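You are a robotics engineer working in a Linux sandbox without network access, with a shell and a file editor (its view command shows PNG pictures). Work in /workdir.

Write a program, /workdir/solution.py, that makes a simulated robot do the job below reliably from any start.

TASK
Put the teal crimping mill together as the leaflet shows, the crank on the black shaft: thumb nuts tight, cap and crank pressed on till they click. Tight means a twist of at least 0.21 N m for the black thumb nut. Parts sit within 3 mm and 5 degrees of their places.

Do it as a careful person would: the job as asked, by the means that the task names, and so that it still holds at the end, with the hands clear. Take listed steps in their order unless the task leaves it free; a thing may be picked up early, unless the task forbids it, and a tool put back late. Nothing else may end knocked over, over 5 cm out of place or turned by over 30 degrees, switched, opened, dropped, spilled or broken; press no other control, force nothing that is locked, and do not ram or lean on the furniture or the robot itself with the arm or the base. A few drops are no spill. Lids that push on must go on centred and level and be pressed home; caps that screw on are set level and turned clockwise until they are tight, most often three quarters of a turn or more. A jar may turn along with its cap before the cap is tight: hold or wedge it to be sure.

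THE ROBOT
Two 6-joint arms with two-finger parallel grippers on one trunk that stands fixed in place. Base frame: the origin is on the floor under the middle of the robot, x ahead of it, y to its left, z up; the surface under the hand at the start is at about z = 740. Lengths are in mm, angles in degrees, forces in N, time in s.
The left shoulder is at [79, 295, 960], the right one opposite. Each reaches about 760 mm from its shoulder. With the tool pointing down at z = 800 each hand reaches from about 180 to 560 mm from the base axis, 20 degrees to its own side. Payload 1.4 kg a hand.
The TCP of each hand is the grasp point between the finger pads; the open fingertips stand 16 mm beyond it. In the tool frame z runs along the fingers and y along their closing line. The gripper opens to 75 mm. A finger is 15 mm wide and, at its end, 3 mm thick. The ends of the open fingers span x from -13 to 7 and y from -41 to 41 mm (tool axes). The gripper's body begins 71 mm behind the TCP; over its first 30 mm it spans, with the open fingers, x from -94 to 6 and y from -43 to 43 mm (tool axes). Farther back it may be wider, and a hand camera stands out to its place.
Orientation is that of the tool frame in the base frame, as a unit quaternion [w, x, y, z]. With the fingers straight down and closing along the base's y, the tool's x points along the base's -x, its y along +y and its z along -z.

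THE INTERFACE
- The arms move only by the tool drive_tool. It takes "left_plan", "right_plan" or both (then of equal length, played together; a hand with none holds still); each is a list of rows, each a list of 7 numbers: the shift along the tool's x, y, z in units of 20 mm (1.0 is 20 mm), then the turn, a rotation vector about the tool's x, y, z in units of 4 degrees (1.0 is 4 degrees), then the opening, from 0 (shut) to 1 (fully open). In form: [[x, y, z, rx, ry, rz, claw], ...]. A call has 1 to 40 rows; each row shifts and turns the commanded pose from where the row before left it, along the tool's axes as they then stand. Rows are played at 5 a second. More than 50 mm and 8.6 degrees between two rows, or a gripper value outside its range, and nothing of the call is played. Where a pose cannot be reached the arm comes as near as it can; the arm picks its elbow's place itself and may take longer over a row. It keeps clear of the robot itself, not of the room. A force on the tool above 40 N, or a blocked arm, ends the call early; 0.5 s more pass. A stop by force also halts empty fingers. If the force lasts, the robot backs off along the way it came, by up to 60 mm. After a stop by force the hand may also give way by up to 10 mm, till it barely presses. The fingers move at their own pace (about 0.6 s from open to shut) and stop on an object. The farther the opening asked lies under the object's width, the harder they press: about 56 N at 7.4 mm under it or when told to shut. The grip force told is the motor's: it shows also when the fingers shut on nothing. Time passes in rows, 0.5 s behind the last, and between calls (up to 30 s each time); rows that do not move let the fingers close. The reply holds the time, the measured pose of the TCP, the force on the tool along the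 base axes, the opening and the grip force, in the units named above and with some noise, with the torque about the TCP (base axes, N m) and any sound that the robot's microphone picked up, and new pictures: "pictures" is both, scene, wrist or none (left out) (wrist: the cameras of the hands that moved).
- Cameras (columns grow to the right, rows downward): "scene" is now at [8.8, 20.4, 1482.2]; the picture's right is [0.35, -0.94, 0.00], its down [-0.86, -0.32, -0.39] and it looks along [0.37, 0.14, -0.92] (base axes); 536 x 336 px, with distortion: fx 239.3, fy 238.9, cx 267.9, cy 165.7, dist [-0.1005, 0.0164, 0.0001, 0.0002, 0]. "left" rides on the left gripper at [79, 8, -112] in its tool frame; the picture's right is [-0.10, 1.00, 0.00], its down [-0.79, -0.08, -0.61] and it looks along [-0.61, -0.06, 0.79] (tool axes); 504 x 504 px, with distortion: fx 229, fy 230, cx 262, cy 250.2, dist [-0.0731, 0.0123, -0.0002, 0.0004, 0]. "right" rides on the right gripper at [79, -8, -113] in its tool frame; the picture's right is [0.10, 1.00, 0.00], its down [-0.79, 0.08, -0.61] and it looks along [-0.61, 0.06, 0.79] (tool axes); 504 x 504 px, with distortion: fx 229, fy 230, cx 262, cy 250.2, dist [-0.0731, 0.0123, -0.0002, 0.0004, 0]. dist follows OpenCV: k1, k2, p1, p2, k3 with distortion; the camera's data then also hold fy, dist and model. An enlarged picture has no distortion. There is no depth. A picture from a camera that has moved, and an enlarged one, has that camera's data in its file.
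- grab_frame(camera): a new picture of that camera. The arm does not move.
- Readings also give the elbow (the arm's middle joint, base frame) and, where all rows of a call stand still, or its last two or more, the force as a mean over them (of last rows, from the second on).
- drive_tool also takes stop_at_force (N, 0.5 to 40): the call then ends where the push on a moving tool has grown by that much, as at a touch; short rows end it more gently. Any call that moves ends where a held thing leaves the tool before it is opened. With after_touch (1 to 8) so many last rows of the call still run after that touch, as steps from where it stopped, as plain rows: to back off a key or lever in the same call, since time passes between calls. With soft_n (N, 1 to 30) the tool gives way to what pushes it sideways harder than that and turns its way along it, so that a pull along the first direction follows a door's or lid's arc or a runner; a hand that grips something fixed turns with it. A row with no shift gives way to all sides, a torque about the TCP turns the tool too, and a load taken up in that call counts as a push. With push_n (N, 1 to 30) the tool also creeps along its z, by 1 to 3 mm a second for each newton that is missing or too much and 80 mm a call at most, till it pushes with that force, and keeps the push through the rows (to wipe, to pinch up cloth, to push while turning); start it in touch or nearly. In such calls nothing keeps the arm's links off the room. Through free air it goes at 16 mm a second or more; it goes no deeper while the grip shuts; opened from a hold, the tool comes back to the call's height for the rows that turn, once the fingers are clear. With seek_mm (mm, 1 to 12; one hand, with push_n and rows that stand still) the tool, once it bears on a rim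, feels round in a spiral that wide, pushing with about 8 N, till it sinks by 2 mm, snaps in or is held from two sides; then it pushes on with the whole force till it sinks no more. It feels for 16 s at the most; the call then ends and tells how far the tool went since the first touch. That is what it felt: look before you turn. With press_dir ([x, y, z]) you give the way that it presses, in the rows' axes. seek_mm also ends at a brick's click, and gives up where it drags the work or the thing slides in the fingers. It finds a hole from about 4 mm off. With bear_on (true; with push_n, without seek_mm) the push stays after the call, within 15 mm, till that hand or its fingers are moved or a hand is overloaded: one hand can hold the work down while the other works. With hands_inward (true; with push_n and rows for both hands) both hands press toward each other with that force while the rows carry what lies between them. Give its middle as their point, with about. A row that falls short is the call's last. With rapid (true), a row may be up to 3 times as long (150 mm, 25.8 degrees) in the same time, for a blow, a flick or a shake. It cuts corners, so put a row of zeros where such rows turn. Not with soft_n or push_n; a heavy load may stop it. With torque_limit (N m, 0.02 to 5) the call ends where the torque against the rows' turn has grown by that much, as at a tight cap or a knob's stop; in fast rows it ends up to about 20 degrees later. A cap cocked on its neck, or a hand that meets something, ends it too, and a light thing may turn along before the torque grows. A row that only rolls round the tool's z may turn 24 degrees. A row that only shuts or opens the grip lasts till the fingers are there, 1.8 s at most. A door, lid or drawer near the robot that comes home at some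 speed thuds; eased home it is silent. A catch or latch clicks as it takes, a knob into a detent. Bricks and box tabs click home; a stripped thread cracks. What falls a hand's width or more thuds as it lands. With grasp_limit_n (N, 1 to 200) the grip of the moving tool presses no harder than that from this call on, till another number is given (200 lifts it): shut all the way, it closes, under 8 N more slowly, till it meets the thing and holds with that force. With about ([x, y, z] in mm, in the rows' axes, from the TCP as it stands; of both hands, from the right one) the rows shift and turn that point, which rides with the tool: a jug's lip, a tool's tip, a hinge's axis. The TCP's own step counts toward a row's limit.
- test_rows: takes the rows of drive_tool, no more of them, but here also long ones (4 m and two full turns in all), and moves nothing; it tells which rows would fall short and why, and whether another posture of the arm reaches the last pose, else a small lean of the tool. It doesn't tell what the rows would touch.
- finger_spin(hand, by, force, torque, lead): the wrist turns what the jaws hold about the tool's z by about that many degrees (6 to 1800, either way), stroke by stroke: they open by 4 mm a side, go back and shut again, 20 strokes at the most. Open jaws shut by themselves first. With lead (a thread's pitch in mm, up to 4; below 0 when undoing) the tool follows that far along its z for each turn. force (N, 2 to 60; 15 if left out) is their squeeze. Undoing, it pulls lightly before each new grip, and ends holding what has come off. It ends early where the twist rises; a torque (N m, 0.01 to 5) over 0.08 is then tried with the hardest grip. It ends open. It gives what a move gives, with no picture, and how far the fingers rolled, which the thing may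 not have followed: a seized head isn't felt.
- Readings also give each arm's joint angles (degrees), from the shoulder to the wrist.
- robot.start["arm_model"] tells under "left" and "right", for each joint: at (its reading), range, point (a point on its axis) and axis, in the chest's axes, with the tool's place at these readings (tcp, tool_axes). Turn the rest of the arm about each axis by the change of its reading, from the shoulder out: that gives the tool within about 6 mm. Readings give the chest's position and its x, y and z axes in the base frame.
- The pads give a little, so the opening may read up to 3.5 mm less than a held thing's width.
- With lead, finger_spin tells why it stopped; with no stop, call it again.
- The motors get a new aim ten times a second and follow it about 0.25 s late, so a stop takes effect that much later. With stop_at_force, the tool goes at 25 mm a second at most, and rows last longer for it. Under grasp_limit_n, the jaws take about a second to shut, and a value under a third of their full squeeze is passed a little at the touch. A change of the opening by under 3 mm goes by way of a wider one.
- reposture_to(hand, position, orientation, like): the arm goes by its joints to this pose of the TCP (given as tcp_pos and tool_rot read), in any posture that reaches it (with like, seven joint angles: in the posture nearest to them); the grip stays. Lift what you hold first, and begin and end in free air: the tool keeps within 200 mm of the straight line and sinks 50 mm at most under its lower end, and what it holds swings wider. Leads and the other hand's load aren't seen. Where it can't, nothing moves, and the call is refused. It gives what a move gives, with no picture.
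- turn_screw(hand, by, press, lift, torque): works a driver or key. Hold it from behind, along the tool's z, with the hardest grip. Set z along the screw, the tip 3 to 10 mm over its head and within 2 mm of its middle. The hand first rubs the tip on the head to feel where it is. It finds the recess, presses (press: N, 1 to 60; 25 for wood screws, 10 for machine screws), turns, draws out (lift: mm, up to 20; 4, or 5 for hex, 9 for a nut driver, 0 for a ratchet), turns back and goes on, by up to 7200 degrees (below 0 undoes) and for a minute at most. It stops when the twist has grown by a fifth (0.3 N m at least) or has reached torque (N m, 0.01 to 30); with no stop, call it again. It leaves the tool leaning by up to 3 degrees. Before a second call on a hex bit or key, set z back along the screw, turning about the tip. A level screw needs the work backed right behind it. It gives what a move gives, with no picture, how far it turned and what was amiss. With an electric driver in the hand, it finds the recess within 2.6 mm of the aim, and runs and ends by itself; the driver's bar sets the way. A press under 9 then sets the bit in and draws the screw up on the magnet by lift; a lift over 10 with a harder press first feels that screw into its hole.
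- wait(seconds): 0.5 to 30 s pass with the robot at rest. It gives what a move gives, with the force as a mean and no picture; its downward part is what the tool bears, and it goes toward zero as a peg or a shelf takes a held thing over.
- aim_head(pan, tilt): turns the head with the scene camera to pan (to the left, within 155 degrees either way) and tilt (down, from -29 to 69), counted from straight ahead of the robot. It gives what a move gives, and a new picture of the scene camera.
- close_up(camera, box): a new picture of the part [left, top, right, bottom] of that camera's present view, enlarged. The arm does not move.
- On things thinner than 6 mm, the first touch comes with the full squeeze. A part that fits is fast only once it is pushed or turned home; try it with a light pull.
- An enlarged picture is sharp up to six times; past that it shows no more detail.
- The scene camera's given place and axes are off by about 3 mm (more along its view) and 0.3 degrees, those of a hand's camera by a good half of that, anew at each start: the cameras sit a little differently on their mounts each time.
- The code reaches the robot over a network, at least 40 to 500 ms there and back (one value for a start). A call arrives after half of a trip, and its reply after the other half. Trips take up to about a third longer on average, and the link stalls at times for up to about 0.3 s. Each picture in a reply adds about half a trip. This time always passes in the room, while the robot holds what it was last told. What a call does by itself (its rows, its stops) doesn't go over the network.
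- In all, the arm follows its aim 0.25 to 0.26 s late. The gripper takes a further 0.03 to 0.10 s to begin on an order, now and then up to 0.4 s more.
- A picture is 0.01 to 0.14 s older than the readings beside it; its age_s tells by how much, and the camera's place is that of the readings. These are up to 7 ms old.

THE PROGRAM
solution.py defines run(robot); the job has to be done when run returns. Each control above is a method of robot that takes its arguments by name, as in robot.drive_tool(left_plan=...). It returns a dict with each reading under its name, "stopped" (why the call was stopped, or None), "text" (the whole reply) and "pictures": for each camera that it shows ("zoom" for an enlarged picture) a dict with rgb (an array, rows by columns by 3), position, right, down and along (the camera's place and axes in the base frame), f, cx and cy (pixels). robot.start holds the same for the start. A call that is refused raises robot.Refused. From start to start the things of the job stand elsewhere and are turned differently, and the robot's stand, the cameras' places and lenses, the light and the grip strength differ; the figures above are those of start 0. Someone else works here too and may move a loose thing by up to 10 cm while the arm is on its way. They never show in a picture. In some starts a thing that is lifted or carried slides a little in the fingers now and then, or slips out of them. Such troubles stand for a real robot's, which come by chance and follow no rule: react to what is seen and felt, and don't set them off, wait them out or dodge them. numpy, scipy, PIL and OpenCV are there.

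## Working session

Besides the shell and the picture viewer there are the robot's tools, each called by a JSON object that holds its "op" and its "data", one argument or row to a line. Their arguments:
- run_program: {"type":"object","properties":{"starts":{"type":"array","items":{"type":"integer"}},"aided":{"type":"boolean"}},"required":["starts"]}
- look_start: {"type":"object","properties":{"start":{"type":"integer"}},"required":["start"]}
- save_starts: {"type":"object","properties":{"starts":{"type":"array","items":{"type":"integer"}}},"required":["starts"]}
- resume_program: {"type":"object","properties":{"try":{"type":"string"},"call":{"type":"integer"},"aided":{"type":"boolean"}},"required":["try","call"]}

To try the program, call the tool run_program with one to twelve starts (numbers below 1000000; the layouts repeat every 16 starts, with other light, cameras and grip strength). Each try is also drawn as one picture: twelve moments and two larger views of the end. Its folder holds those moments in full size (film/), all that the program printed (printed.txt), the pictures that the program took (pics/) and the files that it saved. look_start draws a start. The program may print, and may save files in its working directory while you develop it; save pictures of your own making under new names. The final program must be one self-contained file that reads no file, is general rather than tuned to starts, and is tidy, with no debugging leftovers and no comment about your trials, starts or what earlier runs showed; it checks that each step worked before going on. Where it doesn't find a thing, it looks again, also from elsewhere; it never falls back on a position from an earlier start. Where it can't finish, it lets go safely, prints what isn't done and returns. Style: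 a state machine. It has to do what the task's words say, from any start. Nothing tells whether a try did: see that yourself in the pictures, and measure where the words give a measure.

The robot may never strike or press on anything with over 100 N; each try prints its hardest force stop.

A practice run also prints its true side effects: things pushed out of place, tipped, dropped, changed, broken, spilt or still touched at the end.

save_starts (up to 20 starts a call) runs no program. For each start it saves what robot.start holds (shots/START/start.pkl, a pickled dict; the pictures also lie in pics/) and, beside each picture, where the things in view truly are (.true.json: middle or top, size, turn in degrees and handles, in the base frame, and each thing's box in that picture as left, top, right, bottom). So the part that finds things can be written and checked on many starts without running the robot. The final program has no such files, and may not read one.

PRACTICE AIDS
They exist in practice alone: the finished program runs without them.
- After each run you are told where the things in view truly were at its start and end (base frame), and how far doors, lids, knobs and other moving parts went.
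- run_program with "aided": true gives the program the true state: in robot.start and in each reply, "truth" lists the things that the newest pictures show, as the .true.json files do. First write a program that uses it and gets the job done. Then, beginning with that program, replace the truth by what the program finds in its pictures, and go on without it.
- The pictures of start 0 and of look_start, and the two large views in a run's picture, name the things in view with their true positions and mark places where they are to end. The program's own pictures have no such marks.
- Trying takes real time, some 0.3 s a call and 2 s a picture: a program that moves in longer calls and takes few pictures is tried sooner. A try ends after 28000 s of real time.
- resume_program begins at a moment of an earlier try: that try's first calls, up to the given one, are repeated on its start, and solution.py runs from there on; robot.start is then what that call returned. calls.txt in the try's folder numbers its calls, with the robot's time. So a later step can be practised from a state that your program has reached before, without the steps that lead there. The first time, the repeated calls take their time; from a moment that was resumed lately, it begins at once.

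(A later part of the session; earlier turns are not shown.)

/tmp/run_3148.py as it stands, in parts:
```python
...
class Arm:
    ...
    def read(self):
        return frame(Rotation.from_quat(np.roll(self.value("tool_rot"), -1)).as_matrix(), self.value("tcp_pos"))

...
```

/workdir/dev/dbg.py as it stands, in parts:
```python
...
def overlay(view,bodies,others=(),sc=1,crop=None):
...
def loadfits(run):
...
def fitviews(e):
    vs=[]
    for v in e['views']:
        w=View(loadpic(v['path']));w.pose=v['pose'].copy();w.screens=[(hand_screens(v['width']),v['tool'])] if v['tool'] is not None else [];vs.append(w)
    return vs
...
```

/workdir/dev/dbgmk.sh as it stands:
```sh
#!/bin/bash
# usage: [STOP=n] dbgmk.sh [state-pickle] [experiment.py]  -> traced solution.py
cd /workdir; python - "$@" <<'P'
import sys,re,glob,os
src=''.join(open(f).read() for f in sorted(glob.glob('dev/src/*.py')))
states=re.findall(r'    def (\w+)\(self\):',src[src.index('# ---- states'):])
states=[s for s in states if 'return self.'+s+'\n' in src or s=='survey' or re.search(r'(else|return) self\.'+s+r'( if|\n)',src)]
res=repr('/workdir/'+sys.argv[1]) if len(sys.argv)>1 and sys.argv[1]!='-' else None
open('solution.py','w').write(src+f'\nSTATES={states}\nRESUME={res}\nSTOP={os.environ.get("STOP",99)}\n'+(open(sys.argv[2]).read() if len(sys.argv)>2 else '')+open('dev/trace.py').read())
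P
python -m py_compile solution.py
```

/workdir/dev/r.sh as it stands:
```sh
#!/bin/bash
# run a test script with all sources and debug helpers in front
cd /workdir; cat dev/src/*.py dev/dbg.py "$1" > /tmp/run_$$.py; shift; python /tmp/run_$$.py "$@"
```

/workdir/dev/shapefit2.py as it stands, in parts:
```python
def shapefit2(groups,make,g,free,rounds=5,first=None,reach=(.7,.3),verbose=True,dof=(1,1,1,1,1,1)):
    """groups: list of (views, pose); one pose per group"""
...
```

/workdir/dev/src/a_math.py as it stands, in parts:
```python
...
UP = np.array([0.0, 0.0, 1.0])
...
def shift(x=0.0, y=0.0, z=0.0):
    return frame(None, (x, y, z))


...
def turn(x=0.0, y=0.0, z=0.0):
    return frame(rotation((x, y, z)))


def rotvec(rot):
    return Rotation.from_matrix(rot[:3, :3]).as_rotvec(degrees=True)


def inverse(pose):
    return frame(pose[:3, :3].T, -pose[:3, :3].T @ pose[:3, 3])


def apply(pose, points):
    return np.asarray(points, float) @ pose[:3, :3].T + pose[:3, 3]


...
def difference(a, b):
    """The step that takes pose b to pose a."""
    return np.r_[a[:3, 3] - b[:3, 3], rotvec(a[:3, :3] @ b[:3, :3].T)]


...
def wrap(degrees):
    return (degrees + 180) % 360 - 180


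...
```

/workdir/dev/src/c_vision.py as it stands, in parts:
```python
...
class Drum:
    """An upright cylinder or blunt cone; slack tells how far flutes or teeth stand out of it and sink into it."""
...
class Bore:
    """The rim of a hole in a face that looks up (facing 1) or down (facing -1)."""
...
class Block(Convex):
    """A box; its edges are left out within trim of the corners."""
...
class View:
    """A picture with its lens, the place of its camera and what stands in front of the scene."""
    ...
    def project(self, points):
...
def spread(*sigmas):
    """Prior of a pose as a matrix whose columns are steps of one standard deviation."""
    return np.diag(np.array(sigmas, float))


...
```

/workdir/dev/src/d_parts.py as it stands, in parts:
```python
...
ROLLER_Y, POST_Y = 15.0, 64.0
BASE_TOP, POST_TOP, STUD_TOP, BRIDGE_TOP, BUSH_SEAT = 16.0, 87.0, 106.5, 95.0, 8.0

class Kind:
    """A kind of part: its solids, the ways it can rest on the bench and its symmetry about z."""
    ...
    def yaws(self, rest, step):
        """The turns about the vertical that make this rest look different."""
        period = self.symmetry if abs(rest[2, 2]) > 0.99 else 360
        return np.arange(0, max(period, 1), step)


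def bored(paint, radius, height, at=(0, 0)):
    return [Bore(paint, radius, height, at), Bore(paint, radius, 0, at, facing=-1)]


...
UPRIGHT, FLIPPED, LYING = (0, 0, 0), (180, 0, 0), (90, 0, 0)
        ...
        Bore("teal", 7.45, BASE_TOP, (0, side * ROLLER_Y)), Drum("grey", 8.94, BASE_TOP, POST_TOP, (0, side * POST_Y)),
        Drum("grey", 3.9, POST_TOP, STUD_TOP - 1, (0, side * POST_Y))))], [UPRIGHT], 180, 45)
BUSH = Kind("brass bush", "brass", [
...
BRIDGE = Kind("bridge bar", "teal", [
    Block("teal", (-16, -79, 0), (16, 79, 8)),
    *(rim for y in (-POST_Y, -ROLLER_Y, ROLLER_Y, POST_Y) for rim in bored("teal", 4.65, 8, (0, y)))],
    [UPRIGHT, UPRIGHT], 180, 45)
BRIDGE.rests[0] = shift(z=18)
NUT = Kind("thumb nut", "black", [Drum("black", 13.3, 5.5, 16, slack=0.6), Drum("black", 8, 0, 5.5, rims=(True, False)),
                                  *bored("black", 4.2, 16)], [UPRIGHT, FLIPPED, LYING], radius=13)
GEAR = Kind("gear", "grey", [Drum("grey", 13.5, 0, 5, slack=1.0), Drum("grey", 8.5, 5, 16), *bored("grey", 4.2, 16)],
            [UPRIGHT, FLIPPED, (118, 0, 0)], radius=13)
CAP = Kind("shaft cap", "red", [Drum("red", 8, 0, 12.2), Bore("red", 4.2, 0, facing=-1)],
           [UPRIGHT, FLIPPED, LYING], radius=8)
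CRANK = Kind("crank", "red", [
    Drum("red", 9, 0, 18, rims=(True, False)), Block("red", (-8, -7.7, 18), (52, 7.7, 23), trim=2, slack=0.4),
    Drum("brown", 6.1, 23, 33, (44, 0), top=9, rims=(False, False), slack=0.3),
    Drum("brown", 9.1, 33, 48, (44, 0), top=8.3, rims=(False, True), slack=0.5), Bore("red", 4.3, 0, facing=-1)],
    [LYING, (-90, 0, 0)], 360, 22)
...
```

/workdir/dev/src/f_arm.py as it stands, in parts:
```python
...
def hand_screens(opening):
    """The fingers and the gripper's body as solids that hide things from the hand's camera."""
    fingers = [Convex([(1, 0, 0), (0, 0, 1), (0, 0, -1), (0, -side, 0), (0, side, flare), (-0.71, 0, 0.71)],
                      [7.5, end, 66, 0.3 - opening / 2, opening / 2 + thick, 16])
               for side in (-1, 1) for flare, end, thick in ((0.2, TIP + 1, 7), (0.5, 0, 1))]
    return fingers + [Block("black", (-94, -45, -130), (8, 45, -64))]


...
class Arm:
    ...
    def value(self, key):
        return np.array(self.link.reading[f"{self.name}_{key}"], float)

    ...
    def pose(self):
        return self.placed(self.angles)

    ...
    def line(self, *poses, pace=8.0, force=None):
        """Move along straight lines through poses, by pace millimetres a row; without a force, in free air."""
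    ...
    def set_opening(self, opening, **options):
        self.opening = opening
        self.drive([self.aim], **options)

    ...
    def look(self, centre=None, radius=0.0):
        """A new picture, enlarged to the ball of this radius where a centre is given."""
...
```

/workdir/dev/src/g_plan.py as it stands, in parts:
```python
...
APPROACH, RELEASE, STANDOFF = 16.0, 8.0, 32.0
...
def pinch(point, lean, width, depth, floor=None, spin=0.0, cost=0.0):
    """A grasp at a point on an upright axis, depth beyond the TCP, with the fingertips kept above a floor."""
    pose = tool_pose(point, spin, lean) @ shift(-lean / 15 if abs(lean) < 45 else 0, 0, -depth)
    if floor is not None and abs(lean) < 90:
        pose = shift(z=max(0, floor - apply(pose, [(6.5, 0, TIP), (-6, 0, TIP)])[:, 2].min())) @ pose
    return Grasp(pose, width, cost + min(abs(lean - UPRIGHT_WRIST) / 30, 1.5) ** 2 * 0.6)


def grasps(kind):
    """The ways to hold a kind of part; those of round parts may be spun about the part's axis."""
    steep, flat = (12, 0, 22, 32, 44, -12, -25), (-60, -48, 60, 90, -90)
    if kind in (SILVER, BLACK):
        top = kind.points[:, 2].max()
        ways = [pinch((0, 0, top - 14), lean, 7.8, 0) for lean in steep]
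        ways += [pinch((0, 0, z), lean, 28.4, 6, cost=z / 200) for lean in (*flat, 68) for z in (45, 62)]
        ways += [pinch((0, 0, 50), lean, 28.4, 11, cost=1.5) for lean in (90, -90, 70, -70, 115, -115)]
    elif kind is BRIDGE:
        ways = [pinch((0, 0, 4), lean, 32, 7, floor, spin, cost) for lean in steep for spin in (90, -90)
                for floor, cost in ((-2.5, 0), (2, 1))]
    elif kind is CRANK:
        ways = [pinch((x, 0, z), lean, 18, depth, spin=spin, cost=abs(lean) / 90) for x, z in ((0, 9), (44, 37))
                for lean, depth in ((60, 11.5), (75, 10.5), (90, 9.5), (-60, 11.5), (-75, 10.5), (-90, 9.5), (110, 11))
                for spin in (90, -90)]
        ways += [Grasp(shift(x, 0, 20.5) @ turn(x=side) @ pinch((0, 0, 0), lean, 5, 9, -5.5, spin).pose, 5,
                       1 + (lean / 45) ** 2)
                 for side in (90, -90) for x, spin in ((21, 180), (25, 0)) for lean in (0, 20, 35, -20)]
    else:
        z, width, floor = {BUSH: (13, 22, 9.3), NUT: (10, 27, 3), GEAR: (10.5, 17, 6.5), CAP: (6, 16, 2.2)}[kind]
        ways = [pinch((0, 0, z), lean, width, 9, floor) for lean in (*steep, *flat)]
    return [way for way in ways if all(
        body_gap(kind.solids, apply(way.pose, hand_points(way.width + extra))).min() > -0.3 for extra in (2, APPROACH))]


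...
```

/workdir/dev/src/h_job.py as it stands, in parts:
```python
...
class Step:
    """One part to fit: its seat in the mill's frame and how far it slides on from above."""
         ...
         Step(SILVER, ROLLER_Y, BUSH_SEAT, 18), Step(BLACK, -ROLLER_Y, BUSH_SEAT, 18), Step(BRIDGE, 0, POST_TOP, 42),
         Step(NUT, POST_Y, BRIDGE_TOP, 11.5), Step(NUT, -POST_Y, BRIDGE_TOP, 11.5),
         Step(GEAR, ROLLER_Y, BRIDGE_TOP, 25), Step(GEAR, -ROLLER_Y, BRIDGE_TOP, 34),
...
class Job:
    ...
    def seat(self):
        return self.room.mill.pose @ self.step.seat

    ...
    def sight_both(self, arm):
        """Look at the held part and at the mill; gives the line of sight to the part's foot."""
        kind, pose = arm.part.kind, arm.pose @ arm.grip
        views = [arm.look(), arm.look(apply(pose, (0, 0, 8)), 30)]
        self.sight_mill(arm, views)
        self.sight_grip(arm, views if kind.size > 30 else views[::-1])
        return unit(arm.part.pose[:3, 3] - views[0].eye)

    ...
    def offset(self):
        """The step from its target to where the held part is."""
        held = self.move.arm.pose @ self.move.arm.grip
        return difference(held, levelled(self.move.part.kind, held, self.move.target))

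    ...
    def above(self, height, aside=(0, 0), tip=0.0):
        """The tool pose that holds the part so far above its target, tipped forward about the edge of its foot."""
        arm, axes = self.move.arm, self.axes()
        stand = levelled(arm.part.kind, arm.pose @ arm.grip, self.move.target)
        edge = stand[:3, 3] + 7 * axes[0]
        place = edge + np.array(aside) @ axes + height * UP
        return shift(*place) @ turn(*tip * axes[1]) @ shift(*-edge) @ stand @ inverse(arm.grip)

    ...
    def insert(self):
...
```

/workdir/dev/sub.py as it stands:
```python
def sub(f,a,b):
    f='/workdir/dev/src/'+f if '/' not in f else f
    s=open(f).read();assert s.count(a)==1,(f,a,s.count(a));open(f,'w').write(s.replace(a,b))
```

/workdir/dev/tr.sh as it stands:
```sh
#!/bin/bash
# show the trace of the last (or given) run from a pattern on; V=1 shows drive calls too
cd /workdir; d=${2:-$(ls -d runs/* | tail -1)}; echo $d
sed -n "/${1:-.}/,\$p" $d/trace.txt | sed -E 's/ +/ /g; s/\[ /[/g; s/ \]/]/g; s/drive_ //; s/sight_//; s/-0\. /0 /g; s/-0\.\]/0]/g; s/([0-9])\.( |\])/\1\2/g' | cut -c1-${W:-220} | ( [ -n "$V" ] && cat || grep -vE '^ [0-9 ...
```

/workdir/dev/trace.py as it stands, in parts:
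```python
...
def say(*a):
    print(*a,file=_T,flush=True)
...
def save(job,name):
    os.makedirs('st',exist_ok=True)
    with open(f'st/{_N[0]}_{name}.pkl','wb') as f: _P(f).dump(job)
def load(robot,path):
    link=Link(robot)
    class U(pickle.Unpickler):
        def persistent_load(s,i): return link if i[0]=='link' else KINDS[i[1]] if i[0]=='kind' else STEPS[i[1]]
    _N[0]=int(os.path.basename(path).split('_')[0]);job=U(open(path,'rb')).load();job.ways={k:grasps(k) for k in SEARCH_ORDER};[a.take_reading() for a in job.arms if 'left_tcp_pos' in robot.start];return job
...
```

View /tmp/m.jpg

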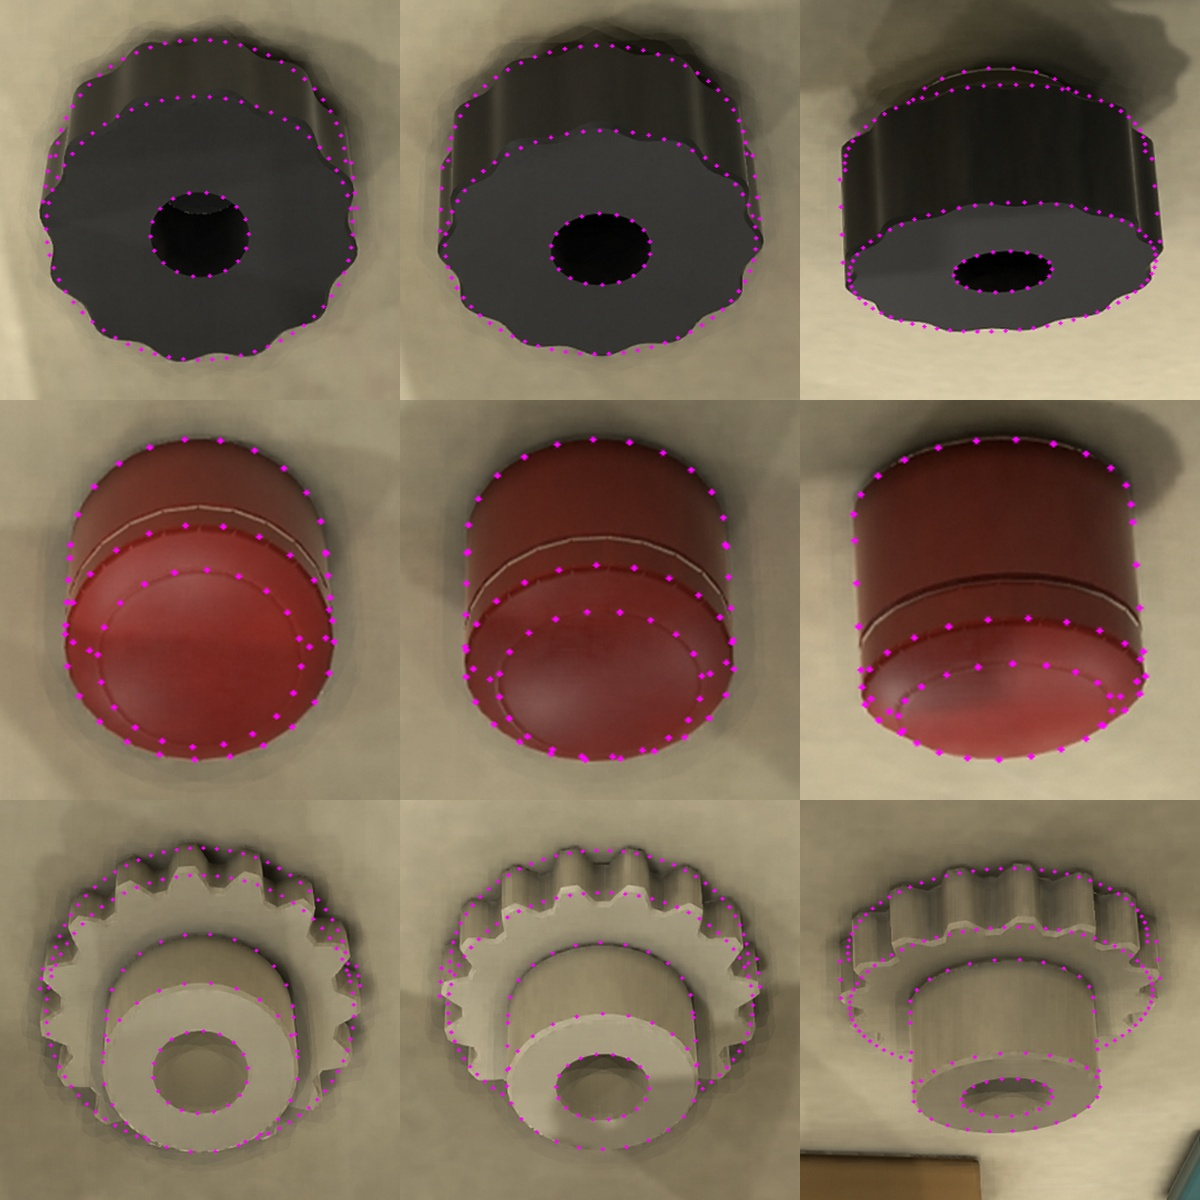

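```bash
cd /workdir; cat > /tmp/a.py <<'E'
L=pickle.load(open('runs/021_start1/L.pkl','rb'));g2,poses=pickle.load(open('/tmp/g2.pkl','rb'))
def views(pics,cam,tool):
    vs=[View(p) for p in pics]
    for v in vs: v.pose=cam.copy();v.screens=[(hand_screens(75),tool)]
    return vs
def make(g):
    return [Block("teal", (-g['hx'], -g['hy'], g['z0']), (g['hx'], g['hy'], g['top']), trim=3), Block("teal", (-12.3, -105.5, 0), (12.3, 105.5, 2.7)),
    *(solid for side in (-1, 1) for solid in (
        Bore("teal", 7.45, 16, (0, side * 15)), Drum("grey", g['pr'], 16, g['pt'], (0, side * 64)),
        Drum("grey", g['sr'], 87, g['sc'], (0, side * 64),rims=(True,False)),Drum("grey", g['sr'], g['sc'],g['st'], (0, side * 64),top=g['s2'],rims=(False,True))))]
g=dict(hx=40.1,hy=85,z0=0.1,top=15.8,pr=8.94,pt=86.8,sr=3.95,sc=106,st=107,s2=3)
G=[(views(p[1:],c,t),P@shift(z=.3)) for (p,c,_,t,m),P in zip(L,poses)]
g3,poses,tags=shapefit2(G,make,g,list(g),first=spread(.3,.3,.3,.1,.1,.1),reach=(.4,.2));S=make(g3)
ims=[]
for (vs,_),P in zip(G,poses):
    for side in (-1,1):
        c=apply(P,(0,side*64,98));v=max(vs[1:],key=lambda v:-np.abs(v.project(c)-252).max());u=v.project(c);w=16*v.focal[0]/np.linalg.norm(c-v.eye)
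        im=overlay(v,[(S,P)],sc=3);ims.append(cv2.warpAffine(im,np.array([[150/w/3,0,150-u[0]*150/w],[0,150/w/3,150-u[1]*150/w]]),(300,300)))
F=[e for e in loadfits('runs/023_start1') if e['kind']=='bridge bar']
def mk(g): return [Block("teal", (-g['w'], -g['l'], g['z0']), (g['w'], g['l'], g['z1']),trim=0.1),*(Bore("teal", g['r'] if abs(y)>20 else g['r2'], 8, (0, y)) for y in (-64,-15,15,64))]
def mk(g):
    b=Block("teal", (-g['w'], -g['l'], g['z0']), (g['w'], g['l'], g['z1']),trim=4)
    return [b,*(Bore("teal", g['r'] if abs(y)>20 else g['r2'], 8, (0, y)) for y in (-64,-15,15,64))]
G=[(fitviews(e),e['fit']) for e in F if e['id'] in('127_1','130_1','135_1','138_2')]
gb,pb,_=shapefit2(G,mk,dict(w=16,l=79,z0=0,z1=8,r=4.65,r2=4.65),['w','l','z0','z1','r','r2'],first=spread(1,1,1,.3,.3,.3))
for (vs,p0),p in zip(G,pb): print(difference(p,p0))
b=[cv2.resize(overlay(vs[0],[(mk(gb),p)],sc=2),(600,600)) for (vs,_),p in zip(G[1:3],pb[1:3])]
cv2.imwrite('/tmp/m.jpg',np.vstack([np.hstack(ims[:4]),np.hstack(ims[4:]),np.hstack(b)]))
E
dev/r.sh /tmp/a.py
```

```text
{'hx': 40.11, 'hy': 85.04, 'z0': 0.09, 'top': 15.76, 'pr': 8.94, 'pt': 86.95, 'sr': 3.88, 'sc': 106.62, 'st': 106.93, 's2': 2.95}
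{'w': 15.97, 'l': 78.6, 'z0': 0.15, 'z1': 7.96, 'r': 4.66, 'r2': 4.67}
[-0.02 -0.04  0.06  0.01  0.15 -0.01]
[-0.02 -0.12  0.12 -0.03  0.12  0.01]
[-0.02 -0.37  0.14  0.04  0.08 -0.02]
[-0.01 -0.39  0.08  0.06  0.27 -0.01]
```

View /tmp/m.jpg

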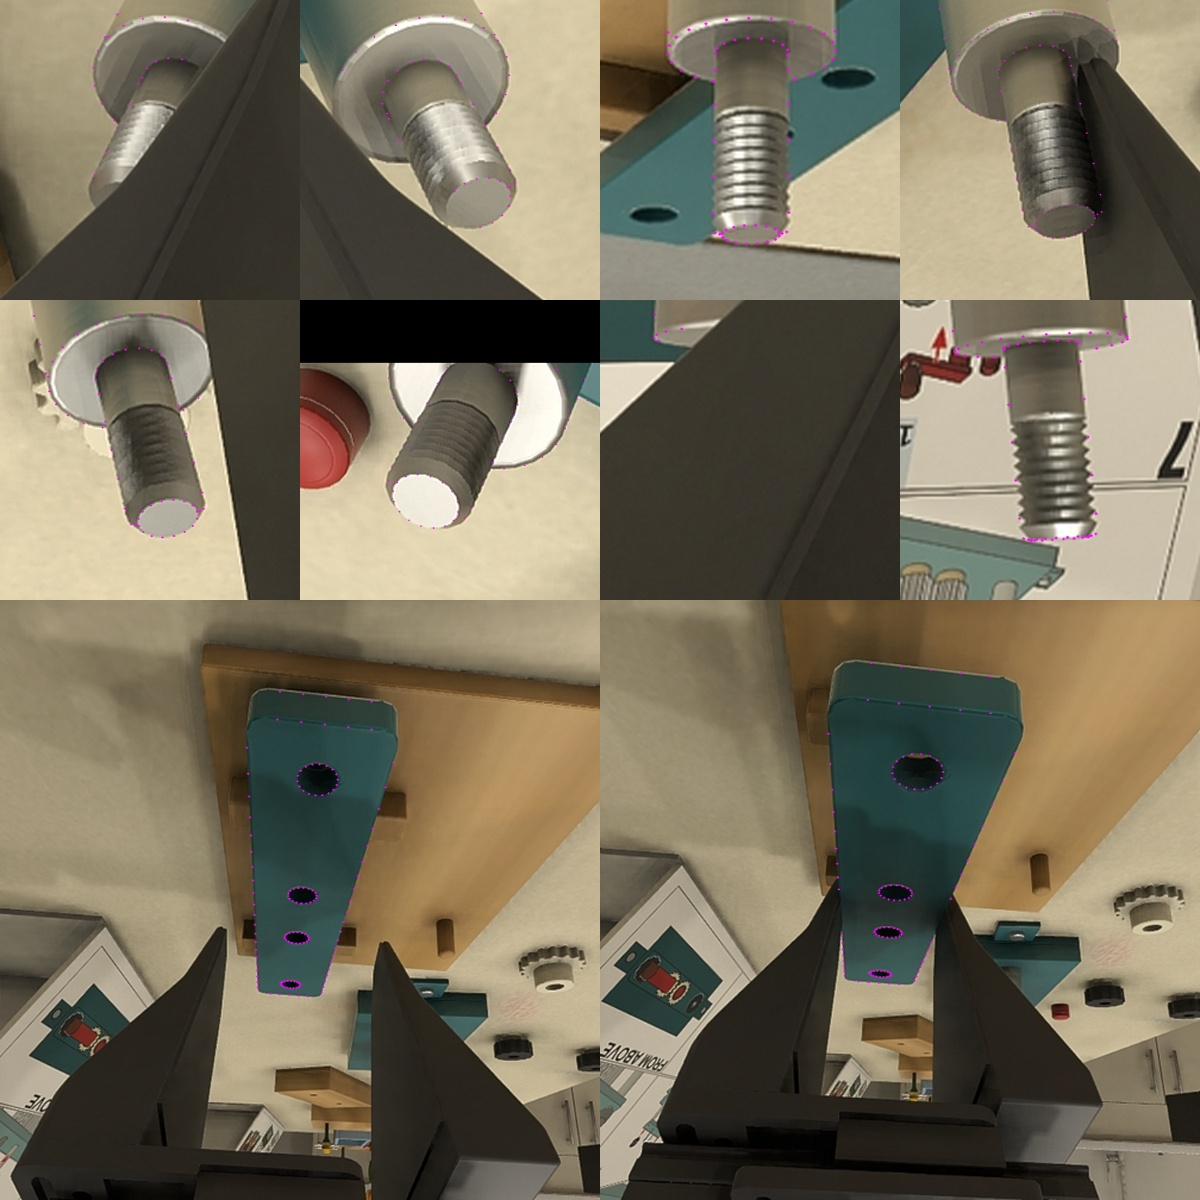

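```bash
cd /workdir; python - <<'E'
import sys;sys.path.insert(0,'dev')
from sub import sub
sub('d_parts.py','16.0, 87.0, 106.5, 95.0, 8.0','16.0, 87.0, 107.0, 95.0, 8.0')
sub('d_parts.py','''        Drum("grey", 3.9, POST_TOP, STUD_TOP - 1, (0, side * POST_Y))))]''','''        Drum("grey", 3.9, POST_TOP, STUD_TOP - 1.5, (0, side * POST_Y), rims=(True, False)),
        Drum("grey", 3.9, STUD_TOP - 1.5, STUD_TOP, (0, side * POST_Y), top=2.95, rims=(False, True))))]''')
sub('d_parts.py','Block("teal", (-16, -79, 0), (16, 79, 8)),','Block("teal", (-16, -78.6, 0.1), (16, 78.6, 8), trim=3.5),')
sub('d_parts.py','bored("teal", 4.65, 8','bored("teal", 4.66, 8')
s=open('dev/src/d_parts.py').read()
a=s.index('NUT = Kind');b=s.index('CRANK = Kind')
s=s[:a]+'''NUT = Kind("thumb nut", "black", [
    Drum("black", 13.6, 5.15, 16, slack=0.6), Drum("black", 7.7, 0, 5.15, rims=(True, False)),
    *bored("black", 4.37, 16)], [UPRIGHT, FLIPPED, LYING], radius=13)
GEAR = Kind("gear", "grey", [
    Drum("grey", 14.7, 0, 6, slack=0.9), Drum("grey", 8.96, 6, 15.52), *bored("grey", 4.37, 15.92)],
    [UPRIGHT, FLIPPED, (118, 0, 0)], radius=13)
CAP = Kind("shaft cap", "red", [
    Drum("red", 7.97, 0.25, 11.2), Drum("red", 7.97, 11.2, 12.85, top=6, rims=(False, True)),
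    Bore("red", 4.3, 0, facing=-1)], [UPRIGHT, FLIPPED, LYING], radius=8)
'''+s[b:]
open('dev/src/d_parts.py','w').write(s)
sub('g_plan.py','NUT: (10, 27, 3), GEAR: (10.5, 17, 6.5)','NUT: (10, 28, 3), GEAR: (11, 18, 7.3)')
sub('g_plan.py','for extra in (2, APPROACH))]','for extra in (2.5, APPROACH))]')
sub('h_job.py','''Step(NUT, POST_Y, BRIDGE_TOP, 11.5), Step(NUT, -POST_Y, BRIDGE_TOP, 11.5),''','''Step(NUT, POST_Y, BRIDGE_TOP, 12), Step(NUT, -POST_Y, BRIDGE_TOP, 12),''')
sub('h_job.py','''        views = [arm.look(), arm.look(apply(pose, (0, 0, 8)), 30)]
''','''        spots = apply(pose, [(0, y, -4) for y in (-POST_Y, POST_Y)] if kind is BRIDGE else [(0, 0, 6)])
        views = [arm.look()]
        views.append(arm.look(min(spots, key=lambda spot: np.linalg.norm(spot - views[0].eye)), 30))
''')
E
cat > /tmp/exp.py <<'E'
def experiment(job):
    _J[0]=job
    st=job.plan
    while st.__name__!='insert': st=st()
    arm=job.move.arm;save(job,'exp');part=job.move.part
    def tr(): return [ (t['centre'],t['tilt'],t['yaw'],t['foot_top_z']) for t in _R if 'nut' in t['name'] and t['centre'][2]>800]
    for k in range(3):
        arm.line(job.above(17),pace=2);job.sight_both(arm);arm.line(job.above(14),pace=1.5);say('R',job.offset())
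        for h in (9,5):
            arm.line(job.above(h),pace=1,force=0*UP);say('R',h,job.offset())
        job.sight_both(arm);say('R',job.offset(),tr())
        if job.offset()[2]<9.5: break
    save(job,'exp')
    arm.set_opening(38);arm.part=None;part.pose=job.seat;part.fitted=True
    way=pinch((0,0,12),12,28,9,5).pose;yaws=np.arange(-180,180,10)
    cost=job.room.cost(arm,np.array([job.seat@turn(z=y)@way for y in yaws]),38,[part]);say(np.c_[yaws,cost].T)
    n=12;i=int(np.argmin([cost.take(range(i,i+n+1),mode='wrap').sum() for i in range(36)]));lo=yaws[i];hi=lo+10*n;say(lo,hi)
    P=lambda y:job.seat@turn(z=y)@way
    now=rotvec(inverse(job.seat)@arm.pose@inverse(way))[2];now=(lo+hi)/2+wrap(now-(lo+hi)/2)
    arc=lambda a,b,s=6.5:[P(y) for y in np.linspace(a,b,int(abs(a-b)/s)+2)[1:]]
    arm.astray=True;arm.line(P(now),pace=3);arm.line(*arc(now,hi))
    tight=0
    for k in range(24):
        arm.set_opening(0,grasp_limit_n=(15,15,25,40,200)[tight]);w=arm.width
        arm.line(*arc(hi,lo),force=0*UP);m=arm.value('moment');d=difference(arm.pose,P(lo))
        arm.set_opening(38);arm.line(*arc(lo,hi))
        if k<3 or k>12: arm.look(apply(job.seat,(0,0,10)),30)
        say('R',k,w,'lag',d,'M',np.round(m,2).tolist(),tr())
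        if tight or abs(m[2])>.2: tight+=1
        if tight>4: break
    say(_R[:0],[t for t in _R if 'nut' in t['name']])
E
dev/dbgmk.sh runs/023_start1/st/186_plan.pkl /tmp/exp.py
```

```text
(no output)
```

{"op": "resume_program", "data": {
  "try": "runs/023_start1",
  "call": 186,
  "aided": true
}}

```text
start 1: the program ran to its end; ended at 594 s after 122 calls; force stops 0; side effects: rib nut0 is still touched; picture: runs/026_start1/film.png
truly, at the start (base frame, mm): brass bush middle [375.0, 348.0, 749.0], turned 104.0 degrees; silver shafted roller middle [279.0, 211.0, 754.0], turned 151.0 degrees; nylon gear middle [312.0, -57.0, 748.0], turned 68.0 degrees; brass bush middle [593.0, 41.0, 749.0], turned 128.0 degrees; black shafted roller middle [523.0, 290.0, 808.0], turned -64.0 degrees; nylon gear middle [421.0, -97.0, 748.0], turned -76.0 degrees; bridge bar middle [546.0, -179.0, 762.0], turned -97.0 degrees; black thumb nut middle [309.0, 82.0, 748.0], turned 67.0 degrees; black thumb nut middle [388.0, 51.0, 748.0], turned 175.0 degrees; red shaft cap middle [401.0, 125.0, 746.0], turned 85.0 degrees; red crank middle [302.0, -197.0, 749.0], turned -1.0 degrees; roller block middle [538.0, 258.0, 753.0], turned -64.0 degrees; parts board middle [520.0, -175.0, 752.0], turned -97.0 degrees; pink crepe daisy middle [463.0, 460.0, 781.0], turned -90.0 degrees; large petal middle [354.0, -410.0, 767.0], turned 0.0 degrees; name plate middle [348.0, 515.0, 769.0], turned -90.0 degrees
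truly, at the end (base frame, mm): brass bush middle [478.0, 55.0, 757.0], turned -38.0 degrees; silver shafted roller middle [557.0, 49.0, 756.0], turned 87.0 degrees; nylon gear middle [312.0, -57.0, 748.0], turned 68.0 degrees; brass bush middle [478.0, 25.0, 757.0], turned 32.0 degrees; black shafted roller middle [478.0, 25.0, 808.0], turned -94.0 degrees; nylon gear middle [421.0, -97.0, 748.0], turned -76.0 degrees; bridge bar middle [478.0, 40.0, 831.0], turned -90.0 degrees; black thumb nut middle [478.0, 104.0, 843.0], turned -45.0 degrees; black thumb nut middle [388.0, 51.0, 748.0], turned 175.0 degrees; red shaft cap middle [401.0, 125.0, 746.0], turned 85.0 degrees; red crank middle [302.0, -197.0, 749.0], turned -1.0 degrees; roller block middle [538.0, 258.0, 753.0], turned -64.0 degrees; large petal middle [354.0, -550.0, 767.0], turned 0.0 degrees; large petal middle [354.0, -480.0, 767.0], turned 0.0 degrees; leaflet middle [764.0, 65.0, 873.0], turned -97.0 degrees; parts board middle [520.0, -175.0, 752.0], turned -97.0 degrees
crashed
```

```bash
cd /workdir; W=400 dev/tr.sh line_up | grep -v grasp_limit
```

```text
runs/026_start1
line_up [196] t=344 thumb nut (left)
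 198_1 mill sup 0.73 n368 d [-0.4 1.5 -0.3 -0.1 0.2 0]
 198_2 grip sup 0.93 n192 d [-0.1 -0.3 -0.6 0 0 0]
 198_3 grip sup 0.93 n192 d [-0.1 -0.1 -0.4 0.4 0.1 0]
 = off target [0.8 -0.6 22 0 -0.2 0] grip [-1 -0.1 0 0 0.3 0]
 truth [479.0, 104.0, 865.0] tilt 0 yaw -27.0 z [857.0, 873.0] believed [476.5 105.7 865]
 202_1 mill sup 0.69 n311 d [0.4 0.3 -0.3 0.1 0 -0.1]
 202_2 grip sup 0.91 n192 d [0 0 0 0 0 0]
 202_3 grip sup 0.91 n192 d [0 0.4 0.3 0.7 0.2 0]
R [0 0.2 12.8 0.1 0 0]
R 9 [0.1 -0.1 12.6 0.1 -0.1 0]
R 5 [0.4 0.3 12.2 0 -0.1 0]
 207_1 mill sup 0.68 n288 d [0.2 0.1 0 -0.1 0 0]
 207_2 grip sup 0.94 n192 d [0 0 0.1 0 0 0]
 207_3 grip sup 0.94 n192 d [0 0.5 0.4 0.7 0 0]
R [1.2 0.1 12.3 0.2 -0.3 0] [([479.0, 105.0, 855.0], 0, -27.0, [847.0, 863.0])]
 210_1 mill sup 0.69 n325 d [-0.7 0 -0.1 0.1 0.1 0]
 210_2 grip sup 0.92 n192 d [0 -0.1 -0.1 0 0 0]
 210_3 grip sup 0.92 n192 d [0 0.4 0.3 0.7 0.2 0]
R [0.5 -0.3 13.7 -0.1 -0.2 0]
R 9 [-0.1 -0.2 12.1 -0.2 -0.3 0]
R 5 [0 -0.2 12 -0.3 -0.4 0]
 215_1 mill sup 0.69 n281 d [-0.7 -1.3 -0.3 -0.3 0 -0.2]
 215_2 grip sup 0.93 n192 d [0 0 0 0 0 0]
 215_3 grip sup 0.93 n192 d [0 0.1 0.1 0.4 0.1 0]
R [1.3 0.9 12.5 0 -0.5 0] [([479.0, 106.0, 855.0], 1, -27.0, [847.0, 863.0])]
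 218_1 mill sup 0.67 n305 d [-0.7 -0.2 0.5 0 0 -0.1]
 218_2 grip sup 0.94 n192 d [0 0.1 0.2 0 0 0]
 218_3 grip sup 0.93 n192 d [0 0.4 0.5 0.5 0.3 0]
R [0.7 -0.3 14.2 0.1 0 0]
R 9 [1.2 -1.1 12.8 -0.3 -0.1 0]
R 5 [1.1 -1.4 12.4 -0.5 -0.4 0]
 223_1 mill sup 0.68 n311 d [0.7 0 -0.2 -0.1 0 0]
 223_2 grip sup 0.94 n192 d [0 0 0 0 0 0]
 223_3 grip sup 0.93 n192 d [0 0.6 0.5 0.9 -0.1 0]
R [1.4 -1.3 12.5 -0.3 -0.5 0] [([480.0, 103.0, 855.0], 1, -27.0, [847.0, 863.0])]
[[-180 -170 -160 -150 -140 -130 -120 -110 -100 -90 -80 -70 -60 -50 -40 -30 -20 -10 0 10 20 30 40 50 60 70 80 90.
 100 110 120 130 140 150 160 170]
 [inf inf inf inf 1.7 0 0 0 0 0 0 0 0 0 0 0 0 0 0 0 0 0 0 0 0 0 0 inf
 inf inf inf inf inf inf inf inf]]
-130 -10
R 0 27.5 lag [-0.9 0.8 -0.9 0.1 0.2 0.5] M [0.01, 0.1, 0.05] [([478.0, 104.0, 850.0], 0, -146.0, [842.0, 858.0])]
R 1 26.7 lag [-2.2 -0.9 0.7 -0.5 0.3 0.4] M [0.09, 0.14, 0.04] [([478.0, 104.0, 850.0], 0, 93.0, [842.0, 858.0])]
R 2 26.7 lag [-1.4 -0.5 -1.2 -0.3 0.3 0] M [-0.02, 0.07, 0.05] [([478.0, 104.0, 849.0], 0, -22.0, [841.0, 857.0])]
R 3 27.1 lag [-1.9 -0.4 -2.2 0.1 0.6 0.3] M [-0.13, -0.12, 0.0] [([478.0, 104.0, 849.0], 0, -141.0, [841.0, 857.0])]
R 4 27.3 lag [-2.2 -0.1 1.2 0 0.5 0.1] M [0.0, 0.01, 0.03] [([478.0, 104.0, 848.0], 0, 99.0, [840.0, 856.0])]
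R 5 26.4 lag [-0.7 1.2 -0.8 0.2 0.4 0.4] M [-0.04, 0.01, -0.01] [([478.0, 104.0, 848.0], 0, -21.0, [840.0, 856.0])]
R 6 26.8 lag [-1.4 0.1 0.1 -0.3 0.4 0.4] M [-0.01, 0.11, 0.02] [([478.0, 104.0, 848.0], 0, -139.0, [840.0, 856.0])]
R 7 27.2 lag [-1.4 -0.4 -0.9 0.3 0.4 0.2] M [-0.05, -0.1, 0.05] [([478.0, 104.0, 847.0], 0, 101.0, [839.0, 855.0])]
R 8 26.3 lag [-2.5 -2.6 1.7 -0.1 0.6 0.1] M [-0.16, -0.01, 0.05] [([478.0, 104.0, 847.0], 0, -19.0, [839.0, 855.0])]
R 9 27.2 lag [-0.3 0.5 -1 0.1 0.1 0.6] M [0.08, 0.14, 0.04] [([478.0, 104.0, 846.0], 0, -139.0, [838.0, 854.0])]
R 10 27.2 lag [-1.4 -0.2 0 0.3 0.4 0.7] M [-0.05, -0.05, 0.09] [([478.0, 104.0, 846.0], 0, 101.0, [838.0, 854.0])]
R 11 26.5 lag [-1.4 0.2 -0.9 -0.1 0.5 0.5] M [-0.11, -0.06, 0.06] [([478.0, 104.0, 845.0], 0, -20.0, [837.0, 853.0])]
R 12 27.0 lag [-1.9 -0.8 -1.3 0.2 0.5 0.6] M [-0.12, -0.12, 0.06] [([478.0, 104.0, 845.0], 0, -138.0, [837.0, 853.0])]
R 13 27.3 lag [-1.3 0.1 0.6 -0.1 0.5 0.6] M [0.04, 0.13, 0.04] [([478.0, 104.0, 845.0], 0, 103.0, [837.0, 853.0])]
R 14 26.3 lag [-1.9 -0.9 -0.1 0.2 0.5 0.7] M [0.12, 0.02, 0.05] [([478.0, 104.0, 844.0], 0, -18.0, [836.0, 852.0])]
R 15 26.9 lag [-1.1 0.3 0 -0.4 0.5 0.5] M [0.06, 0.01, 0.09] [([478.0, 104.0, 844.0], 0, -136.0, [836.0, 852.0])]
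R 16 27.1 lag [-0.2 1.4 -2.7 -0.1 0.4 0.7] M [0.14, 0.07, 0.06] [([478.0, 104.0, 843.0], 0, 105.0, [835.0, 851.0])]
R 17 26.6 lag [-2 -0.9 -0.7 -0.1 0.5 0.5] M [0.07, 0.09, 0.05] [([478.0, 104.0, 843.0], 0, -16.0, [835.0, 851.0])]
 308 l n19 F [1.4 -1.3 0.6] w 5.4 stopped in row 18 (left hand): the held thing left the tool; the commanded pose is now the measured one
Traceback (most recent call last):
 File "solution.py", line 1677, in run
 if 'experiment' in globals(): experiment(job)
 ~~~~~~~~~~^^^^^
 File "solution.py", line 1591, in experiment
 arm.line(*arc(hi,lo),force=0*UP);m=arm.value('moment');d=difference(arm.pose,P(lo))
 ~~~~~~~~^^^^^^^^^^^^^^^^^^^^^^^^
 File "solution.py", line 946, in line
 self.glide(knots, force)
 ~~~~~~~~~~^^^^^^^^^^^^^^
 File "solution.py", line 933, in glide
 raise Trouble(f"the {self.name} hand was stopped: {stopped}")
dbgmod.Trouble: the left hand was stopped: stopped in row 18 (left hand): the held thing left the tool; the commanded pose is now the measured one
```

```bash
cd /workdir
cat > /tmp/exp.py <<'E'
def experiment(job):
    _J[0]=job
    st=job.plan
    while st.__name__!='insert': st=st()
    arm=job.move.arm;part=job.move.part;rng=np.random.default_rng(1)
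    def tr(): return [ (t['centre'],t['tilt']) for t in _R if 'nut' in t['name'] and t['centre'][2]>800]
    def spun(T,a): c=job.move.target[:3,3];return shift(*c)@turn(z=a)@shift(*-c)@T
    arm.line(job.above(17),pace=2);job.sight_both(arm)
    for k,r in enumerate((0,0,.5,.5,1,1,1,1.5,1.5,2)):
        a=r*np.array([np.cos(k*2.4),np.sin(k*2.4)]);out=[]
        arm.line(job.above(18,a),job.above(14,a),pace=1.5);out.append(job.offset()[:3])
        arm.line(job.above(8,a),pace=1,force=0*UP);job.sight_both(arm);out.append(job.offset()[:3]);T=job.above(8,a)
        if job.offset()[2]>9.5: arm.line(T,T,T,T,force=-4*UP);out.append(job.offset()[:3])
        if job.offset()[2]>9.5: arm.line(*[spun(T,x) for x in (5,10,15,20,25,30,35,40)],force=-2*UP);out.append(job.offset()[:3])
        say('R',a,*out,tr())
        arm.line(shift(z=10)@arm.pose,pace=2,force=0*UP);arm.line(spun(job.above(18),-40 if len(out)==4 else 0),pace=4)
E
dev/dbgmk.sh runs/023_start1/st/186_plan.pkl /tmp/exp.py
```

```text
(no output)
```

{"op": "resume_program", "data": {
  "try": "runs/023_start1",
  "call": 186
}}

```text
start 1: the program ran to its end; ended at 456 s after 86 calls; force stops 0; side effects: rib nut0 is still touched; picture: runs/027_start1/film.png
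truly, at the start (base frame, mm): brass bush middle [375.0, 348.0, 749.0], turned 104.0 degrees; silver shafted roller middle [279.0, 211.0, 754.0], turned 151.0 degrees; nylon gear middle [312.0, -57.0, 748.0], turned 68.0 degrees; brass bush middle [593.0, 41.0, 749.0], turned 128.0 degrees; black shafted roller middle [523.0, 290.0, 808.0], turned -64.0 degrees; nylon gear middle [421.0, -97.0, 748.0], turned -76.0 degrees; bridge bar middle [546.0, -179.0, 762.0], turned -97.0 degrees; black thumb nut middle [309.0, 82.0, 748.0], turned 67.0 degrees; black thumb nut middle [388.0, 51.0, 748.0], turned 175.0 degrees; red shaft cap middle [401.0, 125.0, 746.0], turned 85.0 degrees; red crank middle [302.0, -197.0, 749.0], turned -1.0 degrees; roller block middle [538.0, 258.0, 753.0], turned -64.0 degrees; parts board middle [520.0, -175.0, 752.0], turned -97.0 degrees; pink crepe daisy middle [463.0, 460.0, 781.0], turned -90.0 degrees; large petal middle [354.0, -410.0, 767.0], turned 0.0 degrees; name plate middle [348.0, 515.0, 769.0], turned -90.0 degrees
truly, at the end (base frame, mm): brass bush middle [478.0, 55.0, 757.0], turned -38.0 degrees; silver shafted roller middle [557.0, 49.0, 756.0], turned 87.0 degrees; nylon gear middle [312.0, -57.0, 748.0], turned 68.0 degrees; brass bush middle [478.0, 25.0, 757.0], turned 32.0 degrees; black shafted roller middle [478.0, 25.0, 808.0], turned -94.0 degrees; nylon gear middle [421.0, -97.0, 748.0], turned -76.0 degrees; bridge bar middle [478.0, 40.0, 831.0], turned -90.0 degrees; black thumb nut middle [479.0, 104.0, 861.0], turned -56.0 degrees; black thumb nut middle [388.0, 51.0, 748.0], turned 175.0 degrees; red shaft cap middle [401.0, 125.0, 746.0], turned 85.0 degrees; red crank middle [302.0, -197.0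, 749.0], turned -1.0 degrees; roller block middle [538.0, 258.0, 753.0], turned -64.0 degrees; leaflet middle [764.0, 65.0, 873.0], turned -97.0 degrees; large petal middle [354.0, -550.0, 767.0], turned 0.0 degrees; large petal middle [354.0, -480.0, 767.0], turned 0.0 degrees; petal drying bar middle [323.0, -515.0, 750.0], turned -90.0 degrees
```

```bash
cd /workdir; W=400 dev/tr.sh line_up | grep -E '^R|rror|Troub'
```

```text
R [0 0] [-0.8 0.2 13.2] [-0.2 -0.5 8] []
R [0 0] [-0.6 0.4 13.7] [0.8 0.1 12.5] [-1.1 -0.7 8] []
R [0 -0.5] [-0.1 -0.3 13.3] [-0.2 -0.2 9.2] []
R [0.3 0.4] [0.6 -1.7 16.4] [1.7 -0.2 12.6] [0.6 -0.7 11.6] [-0.2 3.1 12] []
R [-1 -0.2] [-0.1 0.1 15.3] [0.3 0 11.8] [-1.2 -0.1 7.2] []
R [0.8 -0.5] [-1.7 -0.8 10.7] [-0.2 -0.6 8.1] []
R [-0.3 1] [0.9 0.6 13.9] [2 -0.2 12.5] [0.7 -0.3 11.3] [0.5 3.5 12.6] []
R [-0.7 -1.3] [-2.2 0.6 13] [-0.7 1.1 12.6] [-1.4 0.8 11.8] [-0.3 0.7 7.9] []
R [1.4 0.5] [-0.5 -0.5 12.5] [0 -0.3 9.3] []
R [-1.8 0.8] [1.5 3.6 13] [1.8 2 12.6] [0.7 1.9 11.9] [-1.2 3 12.1] []
```

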